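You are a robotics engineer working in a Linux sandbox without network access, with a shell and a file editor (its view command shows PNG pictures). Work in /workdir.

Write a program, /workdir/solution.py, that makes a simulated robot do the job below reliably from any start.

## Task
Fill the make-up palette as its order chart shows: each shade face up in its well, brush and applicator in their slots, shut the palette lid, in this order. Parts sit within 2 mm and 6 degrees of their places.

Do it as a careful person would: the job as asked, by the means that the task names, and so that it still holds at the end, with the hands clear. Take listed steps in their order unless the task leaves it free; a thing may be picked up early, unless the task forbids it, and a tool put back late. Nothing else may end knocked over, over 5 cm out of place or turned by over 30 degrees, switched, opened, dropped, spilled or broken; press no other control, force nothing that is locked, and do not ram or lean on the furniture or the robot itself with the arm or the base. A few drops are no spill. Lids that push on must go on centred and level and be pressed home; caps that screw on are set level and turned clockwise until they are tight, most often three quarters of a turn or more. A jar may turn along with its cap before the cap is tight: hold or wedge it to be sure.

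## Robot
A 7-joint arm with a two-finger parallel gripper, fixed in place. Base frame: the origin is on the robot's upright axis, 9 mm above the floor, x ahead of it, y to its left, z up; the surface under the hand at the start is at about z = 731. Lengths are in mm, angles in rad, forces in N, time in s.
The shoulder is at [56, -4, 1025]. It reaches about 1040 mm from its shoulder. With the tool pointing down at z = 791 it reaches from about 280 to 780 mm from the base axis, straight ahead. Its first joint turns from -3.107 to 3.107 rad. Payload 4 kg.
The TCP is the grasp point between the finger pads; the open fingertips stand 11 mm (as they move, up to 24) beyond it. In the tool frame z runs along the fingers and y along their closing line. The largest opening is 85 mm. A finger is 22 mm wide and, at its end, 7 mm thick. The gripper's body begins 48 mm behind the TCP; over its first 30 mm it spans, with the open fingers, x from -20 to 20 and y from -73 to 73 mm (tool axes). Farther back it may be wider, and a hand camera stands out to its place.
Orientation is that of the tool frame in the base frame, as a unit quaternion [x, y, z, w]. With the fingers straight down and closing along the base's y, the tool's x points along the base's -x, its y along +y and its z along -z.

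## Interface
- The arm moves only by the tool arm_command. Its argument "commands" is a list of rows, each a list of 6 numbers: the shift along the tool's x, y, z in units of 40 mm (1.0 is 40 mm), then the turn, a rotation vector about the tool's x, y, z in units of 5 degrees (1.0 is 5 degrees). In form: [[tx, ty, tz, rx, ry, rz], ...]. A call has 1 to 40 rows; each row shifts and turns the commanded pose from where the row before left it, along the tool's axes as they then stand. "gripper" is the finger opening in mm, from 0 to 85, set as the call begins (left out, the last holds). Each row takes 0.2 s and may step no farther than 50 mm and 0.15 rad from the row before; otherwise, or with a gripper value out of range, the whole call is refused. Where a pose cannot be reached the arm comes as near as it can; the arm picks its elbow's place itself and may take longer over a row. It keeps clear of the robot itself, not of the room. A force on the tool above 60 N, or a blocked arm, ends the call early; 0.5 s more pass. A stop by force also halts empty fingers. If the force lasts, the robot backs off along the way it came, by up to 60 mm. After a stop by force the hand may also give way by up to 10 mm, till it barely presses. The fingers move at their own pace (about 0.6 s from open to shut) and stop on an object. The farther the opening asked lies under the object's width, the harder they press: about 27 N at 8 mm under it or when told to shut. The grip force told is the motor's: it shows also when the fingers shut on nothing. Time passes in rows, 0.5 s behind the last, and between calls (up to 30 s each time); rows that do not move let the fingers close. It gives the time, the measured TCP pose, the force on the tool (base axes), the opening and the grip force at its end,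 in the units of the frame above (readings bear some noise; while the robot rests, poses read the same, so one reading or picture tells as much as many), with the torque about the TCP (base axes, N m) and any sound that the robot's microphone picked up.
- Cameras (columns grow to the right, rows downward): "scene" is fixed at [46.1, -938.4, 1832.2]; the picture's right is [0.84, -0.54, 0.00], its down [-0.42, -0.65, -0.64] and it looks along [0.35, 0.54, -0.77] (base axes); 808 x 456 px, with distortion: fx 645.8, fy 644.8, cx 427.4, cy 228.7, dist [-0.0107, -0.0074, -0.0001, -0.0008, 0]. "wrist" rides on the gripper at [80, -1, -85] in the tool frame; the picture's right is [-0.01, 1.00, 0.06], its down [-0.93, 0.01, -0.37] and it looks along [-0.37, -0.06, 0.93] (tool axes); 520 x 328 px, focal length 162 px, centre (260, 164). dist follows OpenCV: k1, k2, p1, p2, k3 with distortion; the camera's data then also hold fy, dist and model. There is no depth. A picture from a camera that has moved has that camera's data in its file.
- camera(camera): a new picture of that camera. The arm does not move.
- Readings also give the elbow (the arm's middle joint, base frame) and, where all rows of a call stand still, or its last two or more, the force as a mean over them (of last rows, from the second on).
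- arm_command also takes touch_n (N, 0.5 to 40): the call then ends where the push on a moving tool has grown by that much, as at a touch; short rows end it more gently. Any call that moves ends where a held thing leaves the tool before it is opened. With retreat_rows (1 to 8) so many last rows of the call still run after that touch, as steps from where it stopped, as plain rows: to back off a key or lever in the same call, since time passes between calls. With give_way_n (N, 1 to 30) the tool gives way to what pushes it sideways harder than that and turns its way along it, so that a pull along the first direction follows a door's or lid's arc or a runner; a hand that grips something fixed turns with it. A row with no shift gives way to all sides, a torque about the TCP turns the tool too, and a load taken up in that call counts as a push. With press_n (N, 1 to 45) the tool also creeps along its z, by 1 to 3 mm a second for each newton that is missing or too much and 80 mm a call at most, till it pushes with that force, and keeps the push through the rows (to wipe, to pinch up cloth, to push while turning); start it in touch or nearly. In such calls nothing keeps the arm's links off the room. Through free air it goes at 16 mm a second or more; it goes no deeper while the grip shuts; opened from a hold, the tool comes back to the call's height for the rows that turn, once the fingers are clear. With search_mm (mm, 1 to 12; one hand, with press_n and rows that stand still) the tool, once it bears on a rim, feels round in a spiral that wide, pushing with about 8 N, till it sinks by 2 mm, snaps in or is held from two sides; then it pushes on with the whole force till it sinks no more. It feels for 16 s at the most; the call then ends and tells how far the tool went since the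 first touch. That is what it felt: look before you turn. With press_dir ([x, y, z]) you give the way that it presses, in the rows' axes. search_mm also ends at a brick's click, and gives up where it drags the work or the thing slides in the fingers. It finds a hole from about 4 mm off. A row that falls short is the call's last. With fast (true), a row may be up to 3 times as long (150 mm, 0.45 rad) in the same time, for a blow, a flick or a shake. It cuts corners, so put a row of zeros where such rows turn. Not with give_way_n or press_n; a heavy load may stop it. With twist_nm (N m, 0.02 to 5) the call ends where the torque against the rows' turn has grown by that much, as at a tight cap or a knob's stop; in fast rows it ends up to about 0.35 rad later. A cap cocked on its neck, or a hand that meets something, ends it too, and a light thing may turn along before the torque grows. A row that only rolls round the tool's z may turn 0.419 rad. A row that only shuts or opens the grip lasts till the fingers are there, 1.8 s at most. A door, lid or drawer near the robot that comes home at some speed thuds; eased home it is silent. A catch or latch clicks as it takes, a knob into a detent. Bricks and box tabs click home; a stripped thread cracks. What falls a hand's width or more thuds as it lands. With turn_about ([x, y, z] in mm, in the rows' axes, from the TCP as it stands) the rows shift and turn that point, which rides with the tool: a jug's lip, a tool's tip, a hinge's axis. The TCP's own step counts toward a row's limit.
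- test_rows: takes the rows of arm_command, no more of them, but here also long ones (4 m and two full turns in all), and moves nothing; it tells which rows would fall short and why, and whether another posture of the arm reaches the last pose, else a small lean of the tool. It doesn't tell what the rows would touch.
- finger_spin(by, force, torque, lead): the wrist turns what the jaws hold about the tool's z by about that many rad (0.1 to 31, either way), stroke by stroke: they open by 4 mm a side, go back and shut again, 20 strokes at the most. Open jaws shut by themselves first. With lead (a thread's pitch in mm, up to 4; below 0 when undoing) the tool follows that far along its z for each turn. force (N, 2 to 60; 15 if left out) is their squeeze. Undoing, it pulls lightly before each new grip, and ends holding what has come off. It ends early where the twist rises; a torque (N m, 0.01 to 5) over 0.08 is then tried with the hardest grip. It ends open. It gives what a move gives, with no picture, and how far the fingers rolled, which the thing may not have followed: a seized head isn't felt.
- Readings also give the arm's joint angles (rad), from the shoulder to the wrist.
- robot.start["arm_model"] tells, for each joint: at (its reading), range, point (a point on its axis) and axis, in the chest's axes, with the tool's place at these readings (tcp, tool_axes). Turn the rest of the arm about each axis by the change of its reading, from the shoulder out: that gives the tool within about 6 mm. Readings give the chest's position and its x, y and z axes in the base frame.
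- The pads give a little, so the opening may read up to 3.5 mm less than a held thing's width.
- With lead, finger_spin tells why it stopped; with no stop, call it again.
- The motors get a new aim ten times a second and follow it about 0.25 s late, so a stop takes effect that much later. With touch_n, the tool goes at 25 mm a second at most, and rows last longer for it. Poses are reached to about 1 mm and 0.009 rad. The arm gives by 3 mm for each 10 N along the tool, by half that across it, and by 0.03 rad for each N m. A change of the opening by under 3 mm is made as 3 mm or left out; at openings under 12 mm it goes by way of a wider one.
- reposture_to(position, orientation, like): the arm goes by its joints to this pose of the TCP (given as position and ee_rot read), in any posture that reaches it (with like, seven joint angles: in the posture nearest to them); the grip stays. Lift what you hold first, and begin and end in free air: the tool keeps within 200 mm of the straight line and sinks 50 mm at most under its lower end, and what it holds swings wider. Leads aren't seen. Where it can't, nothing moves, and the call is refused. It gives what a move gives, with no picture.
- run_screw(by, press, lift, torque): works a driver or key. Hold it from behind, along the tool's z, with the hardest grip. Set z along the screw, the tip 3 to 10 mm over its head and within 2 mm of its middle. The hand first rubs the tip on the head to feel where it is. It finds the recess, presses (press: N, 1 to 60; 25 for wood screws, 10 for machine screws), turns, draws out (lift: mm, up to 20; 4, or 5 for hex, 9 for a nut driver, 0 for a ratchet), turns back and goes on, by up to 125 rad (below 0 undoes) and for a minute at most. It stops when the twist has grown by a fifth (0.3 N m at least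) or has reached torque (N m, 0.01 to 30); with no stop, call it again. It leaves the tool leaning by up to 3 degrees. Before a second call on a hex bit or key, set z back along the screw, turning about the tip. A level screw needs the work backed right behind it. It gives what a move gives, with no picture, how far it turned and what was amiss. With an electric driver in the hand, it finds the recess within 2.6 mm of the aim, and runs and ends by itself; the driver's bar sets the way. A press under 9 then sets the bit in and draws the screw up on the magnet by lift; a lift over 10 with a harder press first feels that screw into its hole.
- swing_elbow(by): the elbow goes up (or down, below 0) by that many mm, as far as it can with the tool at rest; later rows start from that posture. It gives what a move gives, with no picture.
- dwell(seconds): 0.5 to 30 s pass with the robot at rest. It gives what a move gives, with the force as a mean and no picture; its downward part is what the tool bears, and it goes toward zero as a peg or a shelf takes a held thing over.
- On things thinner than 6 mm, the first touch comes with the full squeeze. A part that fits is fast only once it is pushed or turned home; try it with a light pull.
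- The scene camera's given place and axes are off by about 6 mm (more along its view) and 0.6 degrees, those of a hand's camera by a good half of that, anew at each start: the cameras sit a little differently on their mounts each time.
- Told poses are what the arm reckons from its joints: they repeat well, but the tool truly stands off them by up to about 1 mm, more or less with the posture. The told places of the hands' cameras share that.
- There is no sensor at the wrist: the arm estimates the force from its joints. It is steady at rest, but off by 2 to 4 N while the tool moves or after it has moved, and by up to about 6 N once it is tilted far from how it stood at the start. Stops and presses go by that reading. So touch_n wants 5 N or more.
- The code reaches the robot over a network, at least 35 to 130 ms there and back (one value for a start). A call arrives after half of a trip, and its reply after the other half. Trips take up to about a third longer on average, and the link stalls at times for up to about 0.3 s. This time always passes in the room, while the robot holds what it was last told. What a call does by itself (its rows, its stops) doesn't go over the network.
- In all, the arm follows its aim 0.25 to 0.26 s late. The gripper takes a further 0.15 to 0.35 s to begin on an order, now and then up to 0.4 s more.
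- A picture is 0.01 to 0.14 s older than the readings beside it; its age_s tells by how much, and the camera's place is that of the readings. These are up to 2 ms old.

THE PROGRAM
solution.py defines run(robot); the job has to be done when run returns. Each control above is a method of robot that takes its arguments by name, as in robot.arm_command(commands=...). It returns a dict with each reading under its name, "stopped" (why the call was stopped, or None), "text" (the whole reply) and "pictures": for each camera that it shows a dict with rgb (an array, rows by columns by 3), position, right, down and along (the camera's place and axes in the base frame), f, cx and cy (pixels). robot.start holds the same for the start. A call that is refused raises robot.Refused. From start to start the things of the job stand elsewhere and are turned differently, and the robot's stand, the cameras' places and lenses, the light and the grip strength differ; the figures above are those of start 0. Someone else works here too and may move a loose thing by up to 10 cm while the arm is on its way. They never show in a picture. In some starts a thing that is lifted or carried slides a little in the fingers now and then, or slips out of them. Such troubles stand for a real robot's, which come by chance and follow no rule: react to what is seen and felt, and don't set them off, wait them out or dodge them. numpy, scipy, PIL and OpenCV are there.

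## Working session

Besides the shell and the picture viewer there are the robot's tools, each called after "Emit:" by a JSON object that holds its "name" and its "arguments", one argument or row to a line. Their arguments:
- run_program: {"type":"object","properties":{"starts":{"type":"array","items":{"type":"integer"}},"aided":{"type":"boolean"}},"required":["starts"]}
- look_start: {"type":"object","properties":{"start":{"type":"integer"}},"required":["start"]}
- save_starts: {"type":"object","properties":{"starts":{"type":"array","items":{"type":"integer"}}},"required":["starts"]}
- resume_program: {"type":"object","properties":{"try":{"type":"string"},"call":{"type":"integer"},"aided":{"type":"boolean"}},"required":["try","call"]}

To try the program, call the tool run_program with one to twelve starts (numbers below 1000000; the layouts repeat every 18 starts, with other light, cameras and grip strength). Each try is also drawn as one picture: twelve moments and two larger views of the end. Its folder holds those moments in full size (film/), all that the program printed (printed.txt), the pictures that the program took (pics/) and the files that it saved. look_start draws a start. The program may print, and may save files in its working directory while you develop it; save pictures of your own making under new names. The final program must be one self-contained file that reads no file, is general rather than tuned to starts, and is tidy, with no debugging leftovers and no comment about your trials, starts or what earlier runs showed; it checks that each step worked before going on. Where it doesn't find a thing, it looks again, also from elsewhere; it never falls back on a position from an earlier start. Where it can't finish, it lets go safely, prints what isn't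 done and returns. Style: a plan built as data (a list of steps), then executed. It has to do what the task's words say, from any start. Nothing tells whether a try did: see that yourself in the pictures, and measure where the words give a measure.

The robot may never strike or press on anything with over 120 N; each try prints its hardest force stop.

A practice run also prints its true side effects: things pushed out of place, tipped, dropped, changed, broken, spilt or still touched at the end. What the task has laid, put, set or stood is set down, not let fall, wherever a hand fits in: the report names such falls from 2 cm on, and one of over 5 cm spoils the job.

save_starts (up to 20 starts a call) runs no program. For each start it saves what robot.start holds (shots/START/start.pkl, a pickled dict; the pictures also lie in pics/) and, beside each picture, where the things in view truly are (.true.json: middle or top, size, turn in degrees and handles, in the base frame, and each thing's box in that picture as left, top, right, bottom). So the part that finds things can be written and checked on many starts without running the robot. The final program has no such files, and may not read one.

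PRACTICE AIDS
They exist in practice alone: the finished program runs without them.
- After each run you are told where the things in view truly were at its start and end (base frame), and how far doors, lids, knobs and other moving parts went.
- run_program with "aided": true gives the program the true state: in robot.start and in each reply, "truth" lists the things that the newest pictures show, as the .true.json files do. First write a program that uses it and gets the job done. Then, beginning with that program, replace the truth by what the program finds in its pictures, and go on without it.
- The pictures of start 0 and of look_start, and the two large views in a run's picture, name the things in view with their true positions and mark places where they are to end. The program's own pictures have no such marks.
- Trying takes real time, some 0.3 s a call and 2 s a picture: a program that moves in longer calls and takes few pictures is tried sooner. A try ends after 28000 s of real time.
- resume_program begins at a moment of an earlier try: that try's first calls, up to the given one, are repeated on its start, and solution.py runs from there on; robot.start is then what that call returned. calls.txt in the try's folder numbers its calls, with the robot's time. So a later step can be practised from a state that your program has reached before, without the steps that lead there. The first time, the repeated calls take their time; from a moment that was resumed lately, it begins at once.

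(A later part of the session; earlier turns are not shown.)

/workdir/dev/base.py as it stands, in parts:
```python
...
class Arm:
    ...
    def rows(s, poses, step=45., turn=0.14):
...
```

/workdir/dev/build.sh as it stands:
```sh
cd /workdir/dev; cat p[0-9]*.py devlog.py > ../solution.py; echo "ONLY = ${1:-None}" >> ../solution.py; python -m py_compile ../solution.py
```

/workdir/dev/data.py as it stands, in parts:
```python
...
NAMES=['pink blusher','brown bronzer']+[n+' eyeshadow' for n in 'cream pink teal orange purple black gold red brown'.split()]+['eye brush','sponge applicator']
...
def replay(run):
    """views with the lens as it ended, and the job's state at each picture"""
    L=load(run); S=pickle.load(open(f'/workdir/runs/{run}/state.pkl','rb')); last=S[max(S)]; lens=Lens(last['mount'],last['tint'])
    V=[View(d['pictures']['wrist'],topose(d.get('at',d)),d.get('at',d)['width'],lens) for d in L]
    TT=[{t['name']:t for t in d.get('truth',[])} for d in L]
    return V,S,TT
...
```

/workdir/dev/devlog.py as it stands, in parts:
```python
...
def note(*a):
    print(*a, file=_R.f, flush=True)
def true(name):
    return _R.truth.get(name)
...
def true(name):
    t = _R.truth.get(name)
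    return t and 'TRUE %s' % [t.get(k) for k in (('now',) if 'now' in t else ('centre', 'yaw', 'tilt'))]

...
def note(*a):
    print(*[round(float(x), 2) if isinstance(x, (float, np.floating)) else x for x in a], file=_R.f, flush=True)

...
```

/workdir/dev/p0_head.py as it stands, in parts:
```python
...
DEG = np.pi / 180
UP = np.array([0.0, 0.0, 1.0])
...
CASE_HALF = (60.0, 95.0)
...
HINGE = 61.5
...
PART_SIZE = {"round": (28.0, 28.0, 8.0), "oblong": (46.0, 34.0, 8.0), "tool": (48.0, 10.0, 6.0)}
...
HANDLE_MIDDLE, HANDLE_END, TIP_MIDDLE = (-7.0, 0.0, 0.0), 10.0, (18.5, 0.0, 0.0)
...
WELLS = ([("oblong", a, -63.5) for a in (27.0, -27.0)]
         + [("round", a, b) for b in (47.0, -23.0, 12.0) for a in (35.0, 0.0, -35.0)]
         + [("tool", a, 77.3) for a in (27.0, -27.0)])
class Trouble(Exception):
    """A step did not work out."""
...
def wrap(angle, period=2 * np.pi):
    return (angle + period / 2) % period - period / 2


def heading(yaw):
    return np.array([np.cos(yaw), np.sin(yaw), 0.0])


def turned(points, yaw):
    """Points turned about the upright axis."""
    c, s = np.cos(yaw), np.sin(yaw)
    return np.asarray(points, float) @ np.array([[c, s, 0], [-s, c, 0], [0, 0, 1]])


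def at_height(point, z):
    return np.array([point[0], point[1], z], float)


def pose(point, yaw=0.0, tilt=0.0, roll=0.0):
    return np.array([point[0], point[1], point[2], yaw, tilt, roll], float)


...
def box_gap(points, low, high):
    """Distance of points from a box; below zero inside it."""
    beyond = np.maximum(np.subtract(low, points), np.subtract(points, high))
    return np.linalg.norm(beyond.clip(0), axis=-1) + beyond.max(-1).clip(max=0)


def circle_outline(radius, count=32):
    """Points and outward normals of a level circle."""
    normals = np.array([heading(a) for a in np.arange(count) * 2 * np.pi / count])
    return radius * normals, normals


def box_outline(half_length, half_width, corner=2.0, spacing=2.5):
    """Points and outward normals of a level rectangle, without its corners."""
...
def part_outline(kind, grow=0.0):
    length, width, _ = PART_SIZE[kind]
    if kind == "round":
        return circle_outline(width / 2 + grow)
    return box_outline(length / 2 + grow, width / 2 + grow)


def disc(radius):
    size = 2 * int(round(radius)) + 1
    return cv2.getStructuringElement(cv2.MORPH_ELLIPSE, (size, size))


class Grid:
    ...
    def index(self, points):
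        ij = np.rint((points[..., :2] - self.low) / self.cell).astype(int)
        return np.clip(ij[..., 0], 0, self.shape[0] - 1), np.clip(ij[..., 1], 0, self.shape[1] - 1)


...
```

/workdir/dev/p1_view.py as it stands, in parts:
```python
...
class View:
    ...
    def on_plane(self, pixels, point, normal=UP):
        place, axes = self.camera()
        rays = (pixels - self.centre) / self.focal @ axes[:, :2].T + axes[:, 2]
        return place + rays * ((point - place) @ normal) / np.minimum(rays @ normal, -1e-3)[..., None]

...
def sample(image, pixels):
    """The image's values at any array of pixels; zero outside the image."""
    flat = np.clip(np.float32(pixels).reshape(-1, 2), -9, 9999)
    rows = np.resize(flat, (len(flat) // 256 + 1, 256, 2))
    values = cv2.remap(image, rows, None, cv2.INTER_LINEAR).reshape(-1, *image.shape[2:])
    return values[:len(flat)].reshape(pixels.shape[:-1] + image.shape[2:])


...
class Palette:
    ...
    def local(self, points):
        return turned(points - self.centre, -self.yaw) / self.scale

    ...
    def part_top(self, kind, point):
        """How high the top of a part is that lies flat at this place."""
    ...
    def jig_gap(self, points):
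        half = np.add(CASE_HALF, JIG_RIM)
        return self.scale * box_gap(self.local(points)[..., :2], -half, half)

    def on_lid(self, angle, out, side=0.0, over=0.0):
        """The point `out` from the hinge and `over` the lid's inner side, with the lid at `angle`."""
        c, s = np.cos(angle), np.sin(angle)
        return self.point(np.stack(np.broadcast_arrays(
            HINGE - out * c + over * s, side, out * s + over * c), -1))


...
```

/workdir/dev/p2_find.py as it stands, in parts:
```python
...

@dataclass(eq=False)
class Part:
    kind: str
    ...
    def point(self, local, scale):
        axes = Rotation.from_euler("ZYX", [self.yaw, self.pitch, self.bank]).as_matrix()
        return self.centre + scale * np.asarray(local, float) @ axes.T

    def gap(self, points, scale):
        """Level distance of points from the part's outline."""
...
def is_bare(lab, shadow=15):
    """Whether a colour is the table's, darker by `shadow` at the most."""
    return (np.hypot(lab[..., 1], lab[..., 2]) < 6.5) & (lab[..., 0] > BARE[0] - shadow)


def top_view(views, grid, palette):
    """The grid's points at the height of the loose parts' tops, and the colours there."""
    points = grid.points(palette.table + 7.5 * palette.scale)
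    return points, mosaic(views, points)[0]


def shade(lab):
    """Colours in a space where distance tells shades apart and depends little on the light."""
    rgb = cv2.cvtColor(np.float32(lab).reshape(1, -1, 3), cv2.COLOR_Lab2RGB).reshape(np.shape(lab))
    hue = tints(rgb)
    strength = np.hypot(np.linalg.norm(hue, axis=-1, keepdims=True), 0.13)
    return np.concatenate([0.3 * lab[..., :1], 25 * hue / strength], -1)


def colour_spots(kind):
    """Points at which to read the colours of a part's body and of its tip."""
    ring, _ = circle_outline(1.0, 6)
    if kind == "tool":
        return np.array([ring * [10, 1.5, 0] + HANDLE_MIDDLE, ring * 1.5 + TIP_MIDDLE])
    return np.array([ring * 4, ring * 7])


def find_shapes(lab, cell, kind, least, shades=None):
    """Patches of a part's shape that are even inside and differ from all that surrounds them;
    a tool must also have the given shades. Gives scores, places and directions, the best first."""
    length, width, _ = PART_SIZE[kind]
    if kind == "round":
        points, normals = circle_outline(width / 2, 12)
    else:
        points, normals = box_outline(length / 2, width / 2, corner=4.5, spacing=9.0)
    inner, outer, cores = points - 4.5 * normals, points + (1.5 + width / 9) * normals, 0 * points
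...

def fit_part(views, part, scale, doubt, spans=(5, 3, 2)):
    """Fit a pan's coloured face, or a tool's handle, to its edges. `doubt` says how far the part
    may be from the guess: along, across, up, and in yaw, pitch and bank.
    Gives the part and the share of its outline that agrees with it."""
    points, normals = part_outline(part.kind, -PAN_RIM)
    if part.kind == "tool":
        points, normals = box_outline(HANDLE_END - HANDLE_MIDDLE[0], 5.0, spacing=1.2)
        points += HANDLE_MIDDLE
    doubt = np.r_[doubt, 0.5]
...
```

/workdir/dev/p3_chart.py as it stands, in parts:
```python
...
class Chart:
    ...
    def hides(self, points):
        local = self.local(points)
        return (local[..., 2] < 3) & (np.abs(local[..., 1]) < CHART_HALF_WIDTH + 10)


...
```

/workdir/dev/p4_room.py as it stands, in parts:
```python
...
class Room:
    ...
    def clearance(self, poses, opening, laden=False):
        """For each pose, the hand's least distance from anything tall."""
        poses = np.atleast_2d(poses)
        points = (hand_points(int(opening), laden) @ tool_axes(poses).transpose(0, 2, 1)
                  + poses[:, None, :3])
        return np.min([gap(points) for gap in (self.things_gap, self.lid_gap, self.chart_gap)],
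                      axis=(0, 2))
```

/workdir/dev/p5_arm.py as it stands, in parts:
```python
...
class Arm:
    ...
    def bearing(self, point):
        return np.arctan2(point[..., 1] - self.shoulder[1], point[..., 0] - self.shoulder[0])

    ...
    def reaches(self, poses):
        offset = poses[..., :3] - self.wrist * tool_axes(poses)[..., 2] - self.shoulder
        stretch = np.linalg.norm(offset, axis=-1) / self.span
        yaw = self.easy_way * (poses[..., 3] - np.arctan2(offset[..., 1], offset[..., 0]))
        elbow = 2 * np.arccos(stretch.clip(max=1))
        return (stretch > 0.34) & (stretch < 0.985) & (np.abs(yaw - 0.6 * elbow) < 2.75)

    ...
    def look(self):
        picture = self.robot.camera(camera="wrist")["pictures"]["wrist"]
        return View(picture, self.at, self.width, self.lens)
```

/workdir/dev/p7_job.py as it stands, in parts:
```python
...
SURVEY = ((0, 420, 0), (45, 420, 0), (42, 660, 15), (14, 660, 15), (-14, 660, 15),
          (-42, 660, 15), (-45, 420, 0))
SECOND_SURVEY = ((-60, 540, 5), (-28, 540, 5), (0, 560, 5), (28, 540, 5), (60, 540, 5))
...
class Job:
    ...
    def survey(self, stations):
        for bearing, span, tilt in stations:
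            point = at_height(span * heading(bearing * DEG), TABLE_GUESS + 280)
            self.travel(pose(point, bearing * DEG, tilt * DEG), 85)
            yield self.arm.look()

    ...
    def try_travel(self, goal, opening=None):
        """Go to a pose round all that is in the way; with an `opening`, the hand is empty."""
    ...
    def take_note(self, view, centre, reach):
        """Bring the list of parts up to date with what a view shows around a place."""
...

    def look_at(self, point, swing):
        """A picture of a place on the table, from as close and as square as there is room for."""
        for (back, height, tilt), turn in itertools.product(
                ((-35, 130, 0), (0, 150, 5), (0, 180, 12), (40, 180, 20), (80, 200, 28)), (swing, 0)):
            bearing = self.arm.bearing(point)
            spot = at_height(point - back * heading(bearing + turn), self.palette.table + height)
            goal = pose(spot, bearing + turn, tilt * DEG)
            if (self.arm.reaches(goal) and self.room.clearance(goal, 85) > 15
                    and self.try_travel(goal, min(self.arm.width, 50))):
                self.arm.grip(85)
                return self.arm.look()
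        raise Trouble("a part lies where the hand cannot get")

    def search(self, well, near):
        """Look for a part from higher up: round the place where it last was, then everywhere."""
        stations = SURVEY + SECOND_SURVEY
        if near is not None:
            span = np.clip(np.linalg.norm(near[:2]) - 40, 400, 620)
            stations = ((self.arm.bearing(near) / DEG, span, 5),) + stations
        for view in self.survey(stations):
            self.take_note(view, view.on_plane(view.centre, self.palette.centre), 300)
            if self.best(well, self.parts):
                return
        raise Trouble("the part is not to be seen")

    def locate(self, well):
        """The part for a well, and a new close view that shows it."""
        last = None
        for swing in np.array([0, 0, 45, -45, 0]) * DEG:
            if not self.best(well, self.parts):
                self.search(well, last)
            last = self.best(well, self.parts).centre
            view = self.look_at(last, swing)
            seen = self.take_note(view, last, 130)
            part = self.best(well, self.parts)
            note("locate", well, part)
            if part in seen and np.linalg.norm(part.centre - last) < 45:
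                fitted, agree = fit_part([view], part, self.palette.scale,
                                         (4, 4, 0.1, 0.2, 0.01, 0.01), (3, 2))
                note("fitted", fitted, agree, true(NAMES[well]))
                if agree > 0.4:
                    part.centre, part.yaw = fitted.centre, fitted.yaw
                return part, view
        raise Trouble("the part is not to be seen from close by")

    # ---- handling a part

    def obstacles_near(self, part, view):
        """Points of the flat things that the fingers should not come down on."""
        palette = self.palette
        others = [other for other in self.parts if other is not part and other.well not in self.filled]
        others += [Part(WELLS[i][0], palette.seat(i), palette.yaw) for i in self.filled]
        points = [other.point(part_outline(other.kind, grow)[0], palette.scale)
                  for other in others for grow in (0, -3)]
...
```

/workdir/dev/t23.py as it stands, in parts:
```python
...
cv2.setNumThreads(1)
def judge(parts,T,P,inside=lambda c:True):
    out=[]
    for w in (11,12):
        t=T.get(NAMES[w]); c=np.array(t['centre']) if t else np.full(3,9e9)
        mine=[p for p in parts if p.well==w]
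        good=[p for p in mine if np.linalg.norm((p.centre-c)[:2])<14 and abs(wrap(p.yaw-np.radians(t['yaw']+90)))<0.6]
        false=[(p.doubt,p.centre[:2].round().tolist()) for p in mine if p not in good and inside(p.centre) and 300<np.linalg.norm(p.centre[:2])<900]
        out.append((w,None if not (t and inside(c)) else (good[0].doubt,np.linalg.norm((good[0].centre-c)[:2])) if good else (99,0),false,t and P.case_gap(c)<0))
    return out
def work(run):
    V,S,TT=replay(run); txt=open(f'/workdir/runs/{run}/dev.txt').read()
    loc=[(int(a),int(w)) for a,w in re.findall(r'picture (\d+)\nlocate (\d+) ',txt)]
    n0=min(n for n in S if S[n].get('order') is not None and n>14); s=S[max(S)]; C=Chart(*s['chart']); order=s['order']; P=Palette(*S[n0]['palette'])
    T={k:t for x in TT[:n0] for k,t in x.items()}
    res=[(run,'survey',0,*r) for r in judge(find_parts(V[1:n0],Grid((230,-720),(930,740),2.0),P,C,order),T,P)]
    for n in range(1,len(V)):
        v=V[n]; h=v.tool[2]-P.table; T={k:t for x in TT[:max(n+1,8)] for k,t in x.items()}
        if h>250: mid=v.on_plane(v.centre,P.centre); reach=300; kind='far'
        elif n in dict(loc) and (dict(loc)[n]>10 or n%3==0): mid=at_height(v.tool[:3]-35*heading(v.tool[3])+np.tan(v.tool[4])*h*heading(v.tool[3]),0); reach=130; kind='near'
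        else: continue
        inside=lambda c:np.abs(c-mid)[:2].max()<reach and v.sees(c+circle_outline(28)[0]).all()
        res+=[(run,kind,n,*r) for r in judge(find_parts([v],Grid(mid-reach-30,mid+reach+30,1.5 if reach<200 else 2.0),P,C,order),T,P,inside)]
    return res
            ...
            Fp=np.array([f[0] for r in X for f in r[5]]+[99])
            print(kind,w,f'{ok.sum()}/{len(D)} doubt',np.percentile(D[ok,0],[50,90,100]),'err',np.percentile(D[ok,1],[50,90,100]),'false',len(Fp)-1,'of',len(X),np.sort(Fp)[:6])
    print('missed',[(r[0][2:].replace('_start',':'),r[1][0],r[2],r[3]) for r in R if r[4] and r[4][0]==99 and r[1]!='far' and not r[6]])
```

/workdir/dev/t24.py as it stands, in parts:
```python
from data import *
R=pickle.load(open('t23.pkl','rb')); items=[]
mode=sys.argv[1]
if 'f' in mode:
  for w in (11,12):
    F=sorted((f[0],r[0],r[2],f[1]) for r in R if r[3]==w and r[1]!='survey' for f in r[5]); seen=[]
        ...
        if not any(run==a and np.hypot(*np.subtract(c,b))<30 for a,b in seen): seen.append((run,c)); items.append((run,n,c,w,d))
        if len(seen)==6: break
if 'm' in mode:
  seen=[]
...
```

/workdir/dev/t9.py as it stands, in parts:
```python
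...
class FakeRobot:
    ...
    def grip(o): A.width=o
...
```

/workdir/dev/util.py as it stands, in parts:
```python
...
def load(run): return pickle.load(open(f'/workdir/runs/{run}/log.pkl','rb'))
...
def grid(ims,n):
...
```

View /workdir/v/a.png

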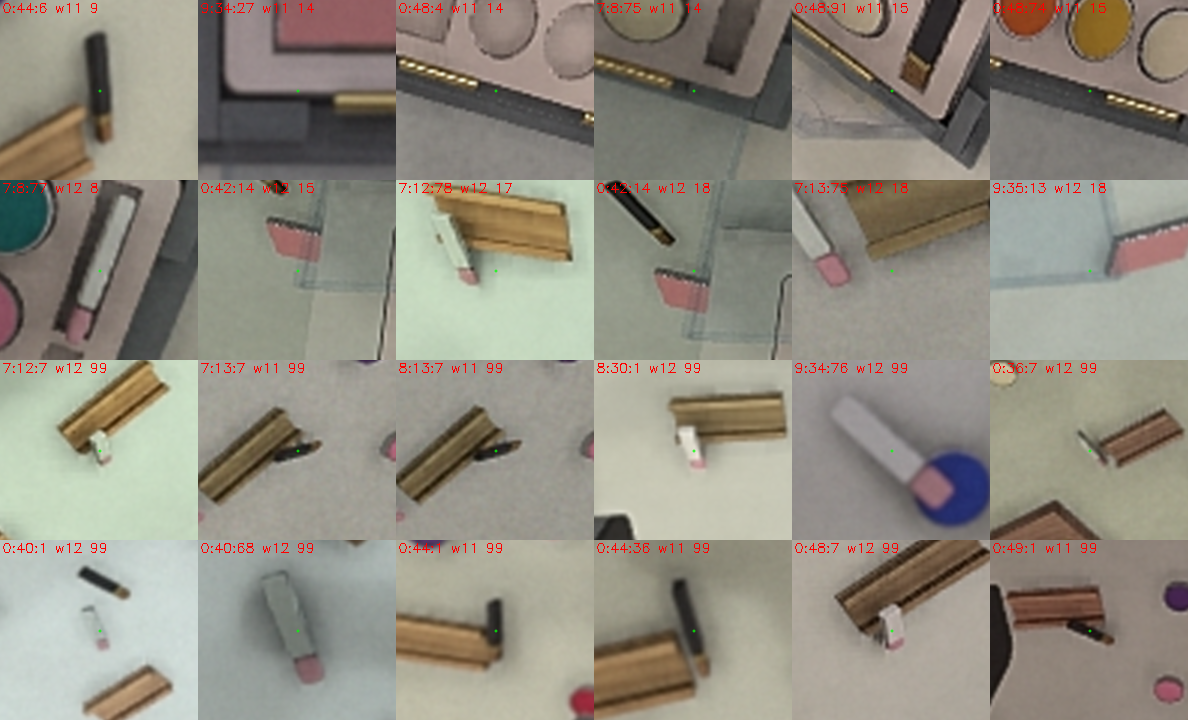

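```bash
cd /workdir/dev && mkdir -p bak20 && cp p[0-9]*.py bak20/ && python - <<'E'
s=open('p2_find.py').read()
a=s.index('def find_shapes'); b=s.index('def fit_part')
new='''def colour_step(a, b):
    return cv2.transform(cv2.absdiff(a, b), np.array([[0.7, 1, 1]]))


def crispness(steps, unevenness):
    """Up to 1 where the colour steps all round an outline stand out against those within it."""
    clear = steps / (steps + 3 + np.mean(unevenness, axis=0))
    return clear.mean(0) - clear.std(0)


def peaks(scores, yaws, least, apart):
    """Score, cell and direction of each peak in a stack of maps, one map for each direction."""
    best, turn = np.max(scores, axis=0), np.argmax(scores, axis=0)
    cells = np.argwhere((best > least) & (best >= cv2.dilate(best, disc(apart))))
    return [(best[i, j], (i, j), yaws[turn[i, j]]) for i, j in cells]


def find_pans(lab, cell, kind, least):
    """Patches of a pan's shape that are even inside and differ from all that surrounds them."""
    length, width, _ = PART_SIZE[kind]
    points, normals = (circle_outline(width / 2, 12) if kind == "round"
                       else box_outline(length / 2, width / 2, corner=4.5, spacing=9.0))
    pad = int(40 / cell)
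    padded = cv2.copyMakeBorder(lab, *[pad] * 4, cv2.BORDER_REPLICATE)

    def colours(out, yaw):
        return [padded[i:i + lab.shape[0], j:j + lab.shape[1]]
                for i, j, _ in pad + np.rint(turned(points + out * normals, yaw) / cell).astype(int)]

    yaws, scores = np.arange(0, 1 if kind == "round" else 180, 10) * DEG, []
    for yaw in yaws:
        inner, outer = colours(-4.5, yaw), colours(1.5 + width / 9, yaw)
        scores.append(crispness(np.array([colour_step(a, b) for a, b in zip(inner, outer)]),
                                [colour_step(a, lab) for a in inner]))
    return peaks(scores, yaws, least, 14 / cell)


def find_tools(lab, cell, shades, least):
    """Outlined bars with the given shades of handle and tip. A handle may be as light as the
    table, so a thin line of shadow also counts as an outline."""
    handle, tip = (np.clip((limit - np.linalg.norm(shade(lab) - wanted, axis=-1)) / 4, 0, 1)
                   for wanted, limit in zip(np.float32(shades), (9, 12.5)))
    length, width, _ = PART_SIZE["tool"]
    points, normals = box_outline(length / 2, width / 2, corner=3.5, spacing=6.5)
    points, normals = (values[np.abs(points[:, 0] - HANDLE_END) > 4] for values in (points, normals))
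    cores = np.where(points[:, :1] > HANDLE_END, TIP_MIDDLE, HANDLE_MIDDLE)

    def read(image, cells, local, yaw):
        return sample(image, (cells + turned(local, yaw)[:, None, :2] / cell)[..., ::-1])

    yaws = np.arange(0, 360, 7.5) * DEG
    scores = np.zeros((len(yaws), *tip.shape), np.float32)
    for score, yaw in zip(scores, yaws):
        cells = np.argwhere(tip > least) - np.rint(turned(TIP_MIDDLE, yaw)[:2] / cell).astype(int)
        like = (read(handle, cells, [(-17, 0, 0), (3, 0, 0)], yaw).prod(0)
                * read(tip, cells, [TIP_MIDDLE], yaw)[0])
        cells, like = cells[like > least], like[like > least]
        if len(cells):
            inner, *outer = (read(lab, cells, points + out * normals, yaw) for out in TOOL_RINGS)
            score[tuple(cells.T)] = like * crispness(
                np.max([colour_step(inner, ring) for ring in outer], axis=0),
                colour_step(inner, read(lab, cells, cores, yaw)))
    return peaks(scores, yaws, least, 14 / cell)


def find_parts(views, grid, palette, chart, order):
    """The loose and the seated parts within the grid."""
    points, lab = top_view(views, grid, palette)
    scale, cell = palette.scale, grid.cell / palette.scale
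    bare = np.float32(is_bare(lab) | (palette.jig_gap(points) < 0))
    in_the_open = cv2.blur(bare, (int(110 / grid.cell),) * 2) > 0.45
    pans = [(*pan, kind) for kind in ("round", "oblong") for pan in find_pans(lab, cell, kind, 0.55)]
    tools = [(*tool, kind) for shades, (kind, _, _) in zip(order, WELLS) if kind == "tool"
             for tool in find_tools(lab, cell, shades, 0.3)]
    parts = []
    for score, spot, yaw, kind in sorted(pans, reverse=True) + sorted(tools, reverse=True):
        part = Part(kind, points[spot], yaw)
        spots = part.point(colour_spots(kind), scale)
        if (not in_the_open[spot] or chart.hides(part.centre)
                or any(np.mean(other.gap(spots[0], scale) < 0) > 0.3 for other in parts)):
            continue
        colours = np.median(lab[grid.index(spots)], axis=1)
        unlike = np.linalg.norm(order - shade(colours), axis=-1).max(1)
        unlike[[well[0] != kind for well in WELLS]] = np.inf
        around = bare[grid.index(part.point(part_outline(kind, 9.0)[0], scale))].mean()
        part.well = int(unlike.argmin()) if unlike.min() < 9 or kind == "tool" else -1
        part.doubt = min(unlike.min(), 9) + 20 * (1 - score) + 6 * (1 - around)
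        if part.doubt < (21 if kind == "tool" else 16):
            parts.append(part)
    eye = np.mean([view.place for view in views], axis=0)
    for part in parts:
        for _ in range(2):
            ray = part.centre - eye
            part.centre = eye + ray * (palette.part_top(part.kind, part.centre) - eye[2]) / ray[2]
    # The gold hinge beside the dark jig can pass for a brush.
    return [part for part in parts if part.kind != "tool" or palette.hinge_gap(part.centre) > 12]


'''
s=s[:a]+new+s[b:]
s=s.replace('''@dataclass(eq=False)
class Part:''','''TOOL_RINGS = (-3.5, 0.0, 1.3, 2.6)      # where colours are read, out from a tool's outline


@dataclass(eq=False)
class Part:''')
open('p2_find.py','w').write(s)
def sub(f,a,b,n=1):
    s=open(f).read(); assert s.count(a)==n,(f,a,s.count(a)); open(f,'w').write(s.replace(a,b))
sub('p3_chart.py','find_shapes(','find_pans(')
sub('p1_view.py','''    def on_lid(self''','''    def hinge_gap(self, points):
        ends = (HINGE, -CASE_HALF[1]), (HINGE, CASE_HALF[1])
        return self.scale * box_gap(self.local(points)[..., :2], *ends)

    def on_lid(self''')
sub('t23.py','def judge(parts,T,P,inside=lambda c:True):','''def judge(parts,T,P,inside=lambda c:True,v=None):
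    def fit(p,c):
        if v is None: return 0,0
        f,a=fit_part([v],p,P.scale,(4,4,0.1,0.2,0.01,0.01),(3,2)); return a,np.linalg.norm((f.centre-c)[:2])''')
sub('t23.py','p.centre[:2].round().tolist())','p.centre[:2].round().tolist(),fit(p,c)[0])')
sub('t23.py','np.linalg.norm((good[0].centre-c)[:2])) if good else (99,0)','np.linalg.norm((good[0].centre-c)[:2]),*fit(good[0],c)) if good else (99,0,0,0)')
sub('t23.py','T,P,inside)]','T,P,inside,v if kind=="near" else None)]')
sub('t23.py',"np.sort(Fp)[:6])","""np.sort(Fp)[:6])
            if kind=='near': print('   agree',np.sort(D[ok,2])[:8],'fit err',np.percentile(D[ok,3],[50,90,100]),'false',np.array(sorted([(f[2],f[0]) for r in X for f in r[5]])[-8:]).T)""")
sub('t23.py','Pool(4)','Pool(2)')
E
python -c "
from data import *
print(sample(np.zeros((5,5),np.float32),np.zeros((2,0,2))).shape)"; time OMP_NUM_THREADS=1 OPENBLAS_NUM_THREADS=1 python t23.py
```

```text
(2, 0)
survey 11 24/25 doubt [ 8.99 13.29 15.53] err [3.1  4.98 7.81] false 1 of 25 [13.44 99.  ]
survey 12 21/25 doubt [10.11 14.73 20.53] err [1.63 4.13 4.61] false 1 of 25 [20.21 99.  ]
far 11 63/73 doubt [ 8.97 12.15 16.79] err [2.69 4.41 7.13] false 9 of 292 [12.   12.1  14.11 17.62 18.21 20.07]
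far 12 64/79 doubt [11.31 18.17 20.12] err [ 2.04  5.1  12.03] false 44 of 292 [17.09 17.48 17.58 18.28 18.3  18.35]
near 11 65/67 doubt [ 7.48  9.09 11.09] err [1.41 2.48 4.63] false 11 of 252 [11.4  12.15 13.01 14.72 18.85 19.17]
   agree [0.41 0.53 0.59 0.59 0.59 0.61 0.61 0.64] fit err [0.95 2.95 5.46] false [[ 0.19  0.19  0.23  0.3   0.34  0.48  0.52  0.81]
 [20.69 20.97 19.17 20.47 14.72 13.01 11.4  12.15]]
near 12 81/84 doubt [ 9.48 12.79 17.63] err [1.15 2.22 5.86] false 71 of 252 [ 9.36 15.65 15.95 16.06 16.19 16.48]
   agree [0.08 0.2  0.2  0.22 0.23 0.27 0.27 0.31] fit err [0.93 3.35 6.54] false [[ 0.39  0.41  0.42  0.44  0.44  0.47  0.52  0.56]
 [18.62 17.08 19.35 19.42 19.53 19.92  9.36 18.07]]
missed [('7:12', 's', 0, 12), ('8:30', 's', 0, 12), ('0:40', 's', 0, 12), ('0:40', 'n', 68, 12), ('0:40', 'n', 88, 12), ('0:40', 'n', 94, 12), ('0:44', 's', 0, 11), ('0:44', 'n', 36, 11), ('0:44', 'n', 62, 11), ('0:48', 's', 0, 12)]
real	1m46.226s
user	3m14.448s
sys	0m5.770s
```

```bash
cd /workdir/dev && cat > t25.py <<'E'
from data import *
R=pickle.load(open('t23.pkl','rb')); last=None; rows=[]
for r in R:
    run,kind,n,w=r[:4]
    if not r[4] or r[6] or kind=='survey': continue
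    if run!=last: V,S,TT=replay(run); last=run; s=S[max(S)]; P=Palette(*s['palette']); order=s['order']
    T={k:t for x in TT[:max(n+1,8)] for k,t in x.items()}; t=T[NAMES[w]]
    if 5<t['tilt']<80: continue
    p=Part('tool',np.array(t['centre'])+3*UP,np.radians(t['yaw']+90))
    col=np.median(V[n].colours(p.point(colour_spots('tool'),P.scale)),axis=1)
    d=shade(col)-order[w]; rows.append((w,kind=='near',r[4][0],*d.ravel(),*np.linalg.norm(d,axis=1),*order[w].ravel()))
    if r[4][0]==99 and (kind=='near' or n<8): print(run[2:],kind,n,w,d.ravel().round(1),col.ravel().round())
A=np.array(rows)
for w in (11,12):
    m=A[:,0]==w; print(w,'chart',A[m,11:].mean(0),A[m,11:].std(0)); print(np.percentile(A[m,3:11],[2,10,50,90,98],axis=0).round(1))
E
python t25.py
```

```text
7_start18 far 6 12 [-1.9  0.7  0.1 -0.8 -2.8 -4.2  4.4 -0.2] [63.  0. -1. 47. 10. -1.]
7_start18 far 7 11 [ 3.   1.1  0.1 -1.3  1.3 -8.5  1.   7.5] [23.  2. -1. 41.  2.  5.]
7_start18 far 7 12 [-2.6  0.6  0.7 -1.3 -0.5 -6.6  6.1  0.4] [61. -0. -0. 54.  7. -1.]
8_start108 far 7 12 [-1.7  1.8 -0.8 -1.1 -1.7 -7.1  6.4  0.7] [67.  1. -1. 53.  6.  0.]
0_start36 far 7 12 [ -2.3   0.8  -0.7  -0.2   0.6 -11.    7.3   3.7] [65.  1. -3. 61.  3. -2.]
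0_start40 far 1 12 [-4.5  1.9  1.1 -2.9 -1.  -6.8  6.8 -0. ] [55. -1.  1. 54.  6.  0.]
0_start40 far 5 12 [-3.9  2.2  1.1 -3.3 -2.8 -2.2  3.7 -1.4] [57. -1.  1. 47. 12.  1.]
0_start40 near 68 12 [-6.5  2.6  1.6 -4.2 -4.1  0.2  2.7 -2.9] [49. -1.  2. 43. 15.  2.]
0_start40 near 88 12 [-4.5  2.4  1.2 -3.6 -5.3 -0.3  3.1 -2.8] [55. -1.  1. 39. 14.  2.]
0_start40 near 94 12 [-4.9  2.3  1.5 -3.8 -5.  -0.1  3.2 -3.1] [54. -1.  2. 40. 14.  3.]
0_start44 far 1 11 [  5.    1.3   0.4  -1.7   4.2 -13.5   0.5  13. ] [32.  2. -0. 55.  0.  0.]
0_start44 far 5 11 [  6.2   0.1   0.7  -0.8   5.9 -14.2   0.5  13.6] [36.  1. -1. 61.  0. -0.]
0_start44 far 6 11 [  7.6  -0.1   1.   -0.8   6.9 -13.7   0.8  12.9] [41.  0. -1. 64. -0.  1.]
0_start44 near 36 11 [  5.7   0.8   0.5  -1.3   7.4 -14.3   0.8  13.5] [35.  1. -0. 66. -0.  0.]
0_start44 near 62 11 [  9.    0.3   0.6  -0.8   7.4 -14.4   0.8  13.6] [46.  1. -1. 66. -0. -0.]
11 chart [  1.87   6.02   4.37  -0.56  -1.04   1.6   11.75  13.97  -0.77 -13.2 ] [1.33 4.63 0.37 0.32 0.21 0.3  0.83 0.51 0.69 0.9 ]
[[ -0.8  -0.6  -0.5  -2.4  -4.2 -13.9  -1.7   0.2]
 [ -0.3  -0.2  -0.3  -1.6  -3.7  -8.4  -1.2   0.9]
 [  0.6   0.5   0.1  -0.8  -2.   -2.1  -0.2   2.5]
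 [  2.2   1.4   0.7   0.4   1.5  -0.5   0.9   8. ]
 [  6.    1.6   1.3   0.7   7.1  -0.    1.3  13.2]]
12 chart [  2.9    3.48  21.5   -1.97  -0.31   2.28  17.38  12.64 -10.91  -1.73] [1.43 2.35 0.4  0.5  0.37 0.36 0.5  0.71 0.5  0.9 ]
[[-4.9  0.1 -1.5 -3.7 -4.2 -6.8 -1.4 -2.8]
 [-3.4  0.4 -1.2 -3.1 -2.8 -4.1 -0.7 -1.9]
 [-1.   1.2 -0.2 -1.3 -1.2 -0.3  1.  -0.8]
 [ 0.9  2.3  1.1  0.6  0.2  1.   4.6  0.9]
 [ 1.6  2.6  1.3  1.1  0.9  1.9  6.8  1.8]]
```

```bash
cd /workdir/dev && python - <<'E'
def sub(f,a,b,n=1):
    s=open(f).read(); assert s.count(a)==n,(f,a,s.count(a)); open(f,'w').write(s.replace(a,b))
f='p2_find.py'
sub(f,'''    handle, tip = (np.clip((limit - np.linalg.norm(shade(lab) - wanted, axis=-1)) / 4, 0, 1)
                   for wanted, limit in zip(np.float32(shades), (9, 12.5)))
''','''    handle, tip = (np.clip((limit - unlikeness(lab, wanted, "tool")) / 4, 0, 1)
                   for wanted, limit in zip(shades, (9.5, 12)))
''')
sub(f,'''def colour_spots(kind):''','''def unlikeness(lab, wanted, kind):
    """How far colours are from the wanted shades. For tools, a shadow is allowed for."""
    off = shade(lab) - wanted
    if kind == "tool":
        off[..., 0] -= np.clip(off[..., 0], -0.2 * wanted[..., 0], 0)
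    return np.linalg.norm(off, axis=-1)


def colour_spots(kind):''')
sub(f,'unlike = np.linalg.norm(order - shade(colours), axis=-1).max(1)','unlike = unlikeness(colours, order, kind).max(1)')
sub(f,'part.doubt = min(unlike.min(), 9) + 20','part.doubt = (9 if part.well < 0 else unlike.min()) + 20')
sub('t23.py',"and abs(wrap(p.yaw-np.radians(t['yaw']+90)))<0.6]","and (t['tilt']>60 or abs(wrap(p.yaw-np.radians(t['yaw']+90)))<0.6)]")
sub('t24.py','len(seen)==6','len(seen)==(4 if w==11 else 14)')
E
OMP_NUM_THREADS=1 OPENBLAS_NUM_THREADS=1 python t23.py; python t24.py f
```

```text
survey 11 25/25 doubt [ 8.45 12.4  14.33] err [3.1  4.93 7.81] false 0 of 25 [99]
survey 12 22/25 doubt [10.19 14.85 20.28] err [1.66 4.57 7.42] false 12 of 25 [16.35 17.14 17.36 17.7  17.7  18.78]
far 11 66/73 doubt [ 8.15 11.04 15.62] err [2.66 4.4  7.13] false 8 of 292 [16.72 17.55 17.73 19.36 19.62 19.79]
far 12 73/79 doubt [11.04 17.76 18.86] err [ 2.35  5.36 10.2 ] false 108 of 292 [14.56 14.62 15.45 15.88 16.07 16.45]
near 11 67/67 doubt [ 6.76  8.86 11.94] err [1.34 2.52 4.63] false 10 of 252 [12.01 14.2  17.87 18.74 18.79 18.98]
   agree [0.41 0.52 0.53 0.59 0.59 0.59 0.61 0.61] fit err [1.01 3.2  5.46] false [[ 0.19  0.19  0.19  0.22  0.23  0.48  0.58  0.59]
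 [18.74 19.95 20.66 20.49 18.98 12.01 17.87 14.2 ]]
near 12 84/84 doubt [ 8.95 13.02 17.74] err [1.19 2.41 4.64] false 123 of 252 [14.7  15.04 15.12 15.15 15.31 15.81]
   agree [0.08 0.2  0.2  0.22 0.23 0.25 0.27 0.27] fit err [0.93 3.45 5.57] false [[ 0.59  0.59  0.61  0.62  0.64  0.64  0.64  0.8 ]
 [20.2  20.73 18.73 18.17 17.43 18.52 19.1  20.33]]
missed [('7:12', 's', 0, 12), ('0:40', 's', 0, 12), ('0:48', 's', 0, 12)]
```

View /workdir/v/a.png

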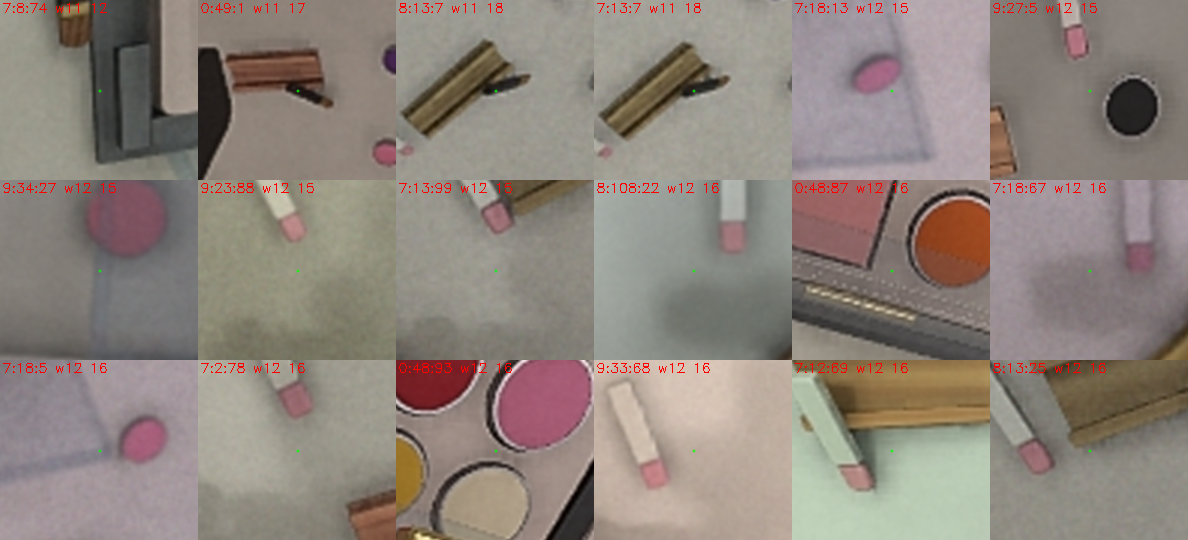

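```bash
cd /workdir/dev && python - <<'E'
def sub(f,a,b,n=1):
    s=open(f).read(); assert s.count(a)==n,(f,a,s.count(a)); open(f,'w').write(s.replace(a,b))
f='p2_find.py'
sub(f,'''        if (not in_the_open[spot] or chart.hides(part.centre)
                or any(np.mean(other.gap(spots[0], scale) < 0) > 0.3 for other in parts)):
            continue
''','''        under_tip = [other.kind for other in parts if other.gap(spots[1], scale).min() < 0]
        if (not in_the_open[spot] or chart.hides(part.centre) or "tool" in under_tip
                or any(other.gap(spots[0], scale).min() < 0 for other in parts)):
            continue
''')
sub(f,'''        part.doubt = (9 if part.well < 0 else unlike.min()) + 20 * (1 - score) + 6 * (1 - around)
''','''        part.doubt = ((9 if part.well < 0 else unlike.min()) + 20 * (1 - score)
                      + 6 * (1 - around + len(under_tip)))
''')
sub('t24.py','(4 if w==11 else 14)','(1 if w==11 else 11)')
E
OMP_NUM_THREADS=1 OPENBLAS_NUM_THREADS=1 python t23.py; python t24.py f
```

```text
survey 11 25/25 doubt [ 8.45 12.4  14.33] err [3.1  4.93 7.81] false 0 of 25 [99]
survey 12 21/25 doubt [ 9.96 14.11 18.5 ] err [1.64 4.13 6.07] false 3 of 25 [17.14 17.36 17.7  99.  ]
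far 11 66/73 doubt [ 8.15 11.04 15.62] err [2.66 4.4  7.13] false 6 of 292 [16.72 17.55 17.73 19.62 19.79 20.45]
far 12 71/79 doubt [10.96 17.45 18.86] err [2.35 5.2  7.79] false 17 of 292 [16.45 16.51 16.72 17.25 17.71 17.8 ]
near 11 67/67 doubt [ 6.76  8.86 11.94] err [1.34 2.52 4.63] false 0 of 252 [99]
   agree [0.41 0.52 0.53 0.59 0.59 0.59 0.61 0.61] fit err [1.01 3.2  5.46] false []
near 12 84/84 doubt [ 8.95 13.65 17.74] err [1.19 2.41 4.64] false 7 of 252 [18.07 18.1  18.89 20.28 20.33 20.8 ]
   agree [0.08 0.2  0.2  0.22 0.23 0.25 0.27 0.27] fit err [0.93 3.45 5.57] false [[ 0.16  0.19  0.22  0.22  0.41  0.55  0.8 ]
 [20.28 18.07 18.1  20.8  20.93 18.89 20.33]]
missed [('7:12', 's', 0, 12), ('8:30', 's', 0, 12), ('0:40', 's', 0, 12), ('0:48', 's', 0, 12)]
```

View /workdir/v/a.png

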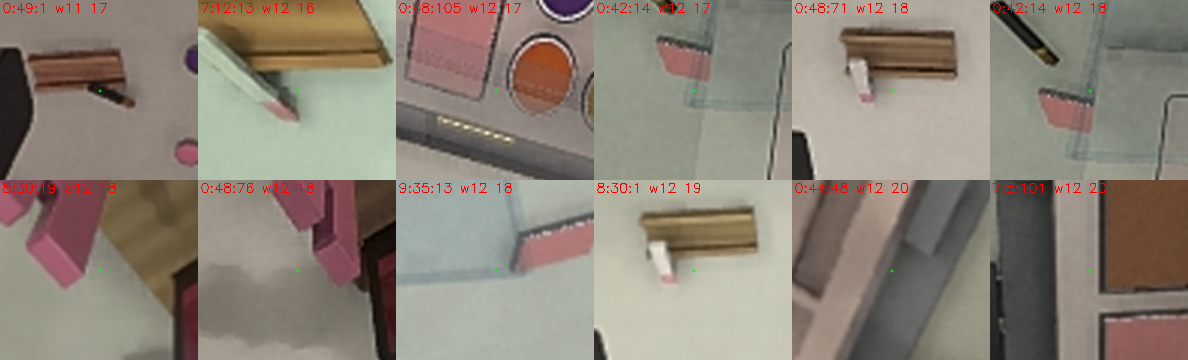

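```bash
cd /workdir/dev && python - <<'E'
s=open('p7_job.py').read()
a=s.index('    def look_at('); b=s.index('    # ---- handling a part')
new='''    def look_at(self, point, swing):
        """A view of a place on the table, from as close as there is room for, or None."""
        stands = ((-35, 130, 0), (0, 150, 5), (0, 180, 12), (40, 180, 20), (80, 200, 28))
        for (back, height, tilt), turn in itertools.product(stands, (swing, 0)):
            yaw = self.arm.bearing(point) + turn
            goal = pose(at_height(point - back * heading(yaw), self.palette.table + height),
                        yaw, tilt * DEG)
            if (self.arm.reaches(goal) and self.room.clearance(goal, 85) > 15
                    and self.try_travel(goal, min(self.arm.width, 50))):
                self.arm.grip(85)
                return self.arm.look()
        return None

    def leads(self, well):
        """Places where a part may be: where it last was, then wherever it shows from higher up."""
        stations, known = SURVEY + SECOND_SURVEY, self.best(well, self.parts)
        if known:
            yield known.centre
            span = np.clip(np.linalg.norm(known.centre[:2]) - 40, 400, 620)
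            stations = ((self.arm.bearing(known.centre) / DEG, span, 5),) + stations
        for view in self.survey(stations):
            seen = self.take_note(view, view.on_plane(view.centre, self.palette.centre), 300)
            yield from (part.centre for part in seen if part.well == well)

    def inspect(self, well, place, swing):
        """Follow up a lead. Gives the well's part, or None, and a close view of it."""
        for _ in range(3):
            view = self.look_at(place, swing)
            part = view and self.best(well, self.take_note(view, place, 130))
            note("locate", well, part)
            if not part:
                break
            if np.linalg.norm(part.centre - place) < 45:
                fitted, agree = fit_part([view], part, self.palette.scale,
                                         (4, 4, 0.1, 0.2, 0.01, 0.01), (3, 2))
                note("fitted", fitted, agree, true(NAMES[well]))
                if agree > 0.4:
                    part.centre, part.yaw = fitted.centre, fitted.yaw
                return part, view
            place = part.centre
        return None, None

    def locate(self, well):
        """The part for a well, and a new close view of it. A faint likeness is believed only
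        where nothing better turns up."""
        faint = []
        for place, swing in zip(self.leads(well), itertools.cycle((0, 45 * DEG, -45 * DEG))):
            part, view = self.inspect(well, place, swing)
            if part and part.doubt < 17:
                return part, view
            if part:
                faint.append(part)
        for lead in sorted(faint, key=lambda part: part.doubt):
            part, view = self.inspect(well, lead.centre, 0)
            if part:
                return part, view
        raise Trouble("the part is not to be seen")

'''
open('p7_job.py','w').write(s[:a]+new+s[b:])
E
bash build.sh; grep -h "^locate [0-9]* P(\(round\|oblong\)" ../runs/0{19,20}_*/dev.txt | sed 's/.* w\([0-9]*\) d\([0-9.]*\).*/\1 \2/' | python -c "
import sys,numpy as np
A=np.loadtxt(sys.stdin)
for w in range(11): x=A[A[:,0]==w,1]; print(w,len(x),np.median(x),np.sort(x)[-3:])
"; grep -c "^locate [0-9]* None" ../runs/0{19,20}_*/dev.txt | grep -v ":0"
```

```text
0 66 7.2 [7.7 7.7 8.2]
1 23 4.8 [5.9 6.  6.3]
2 22 7.65 [ 8.7  9.7 10.8]
3 24 4.75 [6.7 7.  7.1]
4 23 4.6 [5.4 5.5 6.4]
5 31 3.9 [5.2 7.7 9.2]
6 20 3.55 [4.7 6.  6.1]
7 19 4.0 [ 5.   6.9 12.2]
8 21 4.9 [6.  6.2 6.6]
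9 25 3.3 [5.2 5.4 9.8]
10 18 4.300000000000001 [5.4 5.8 5.8]
../runs/020_start40/dev.txt:1
../runs/020_start48/dev.txt:5
```

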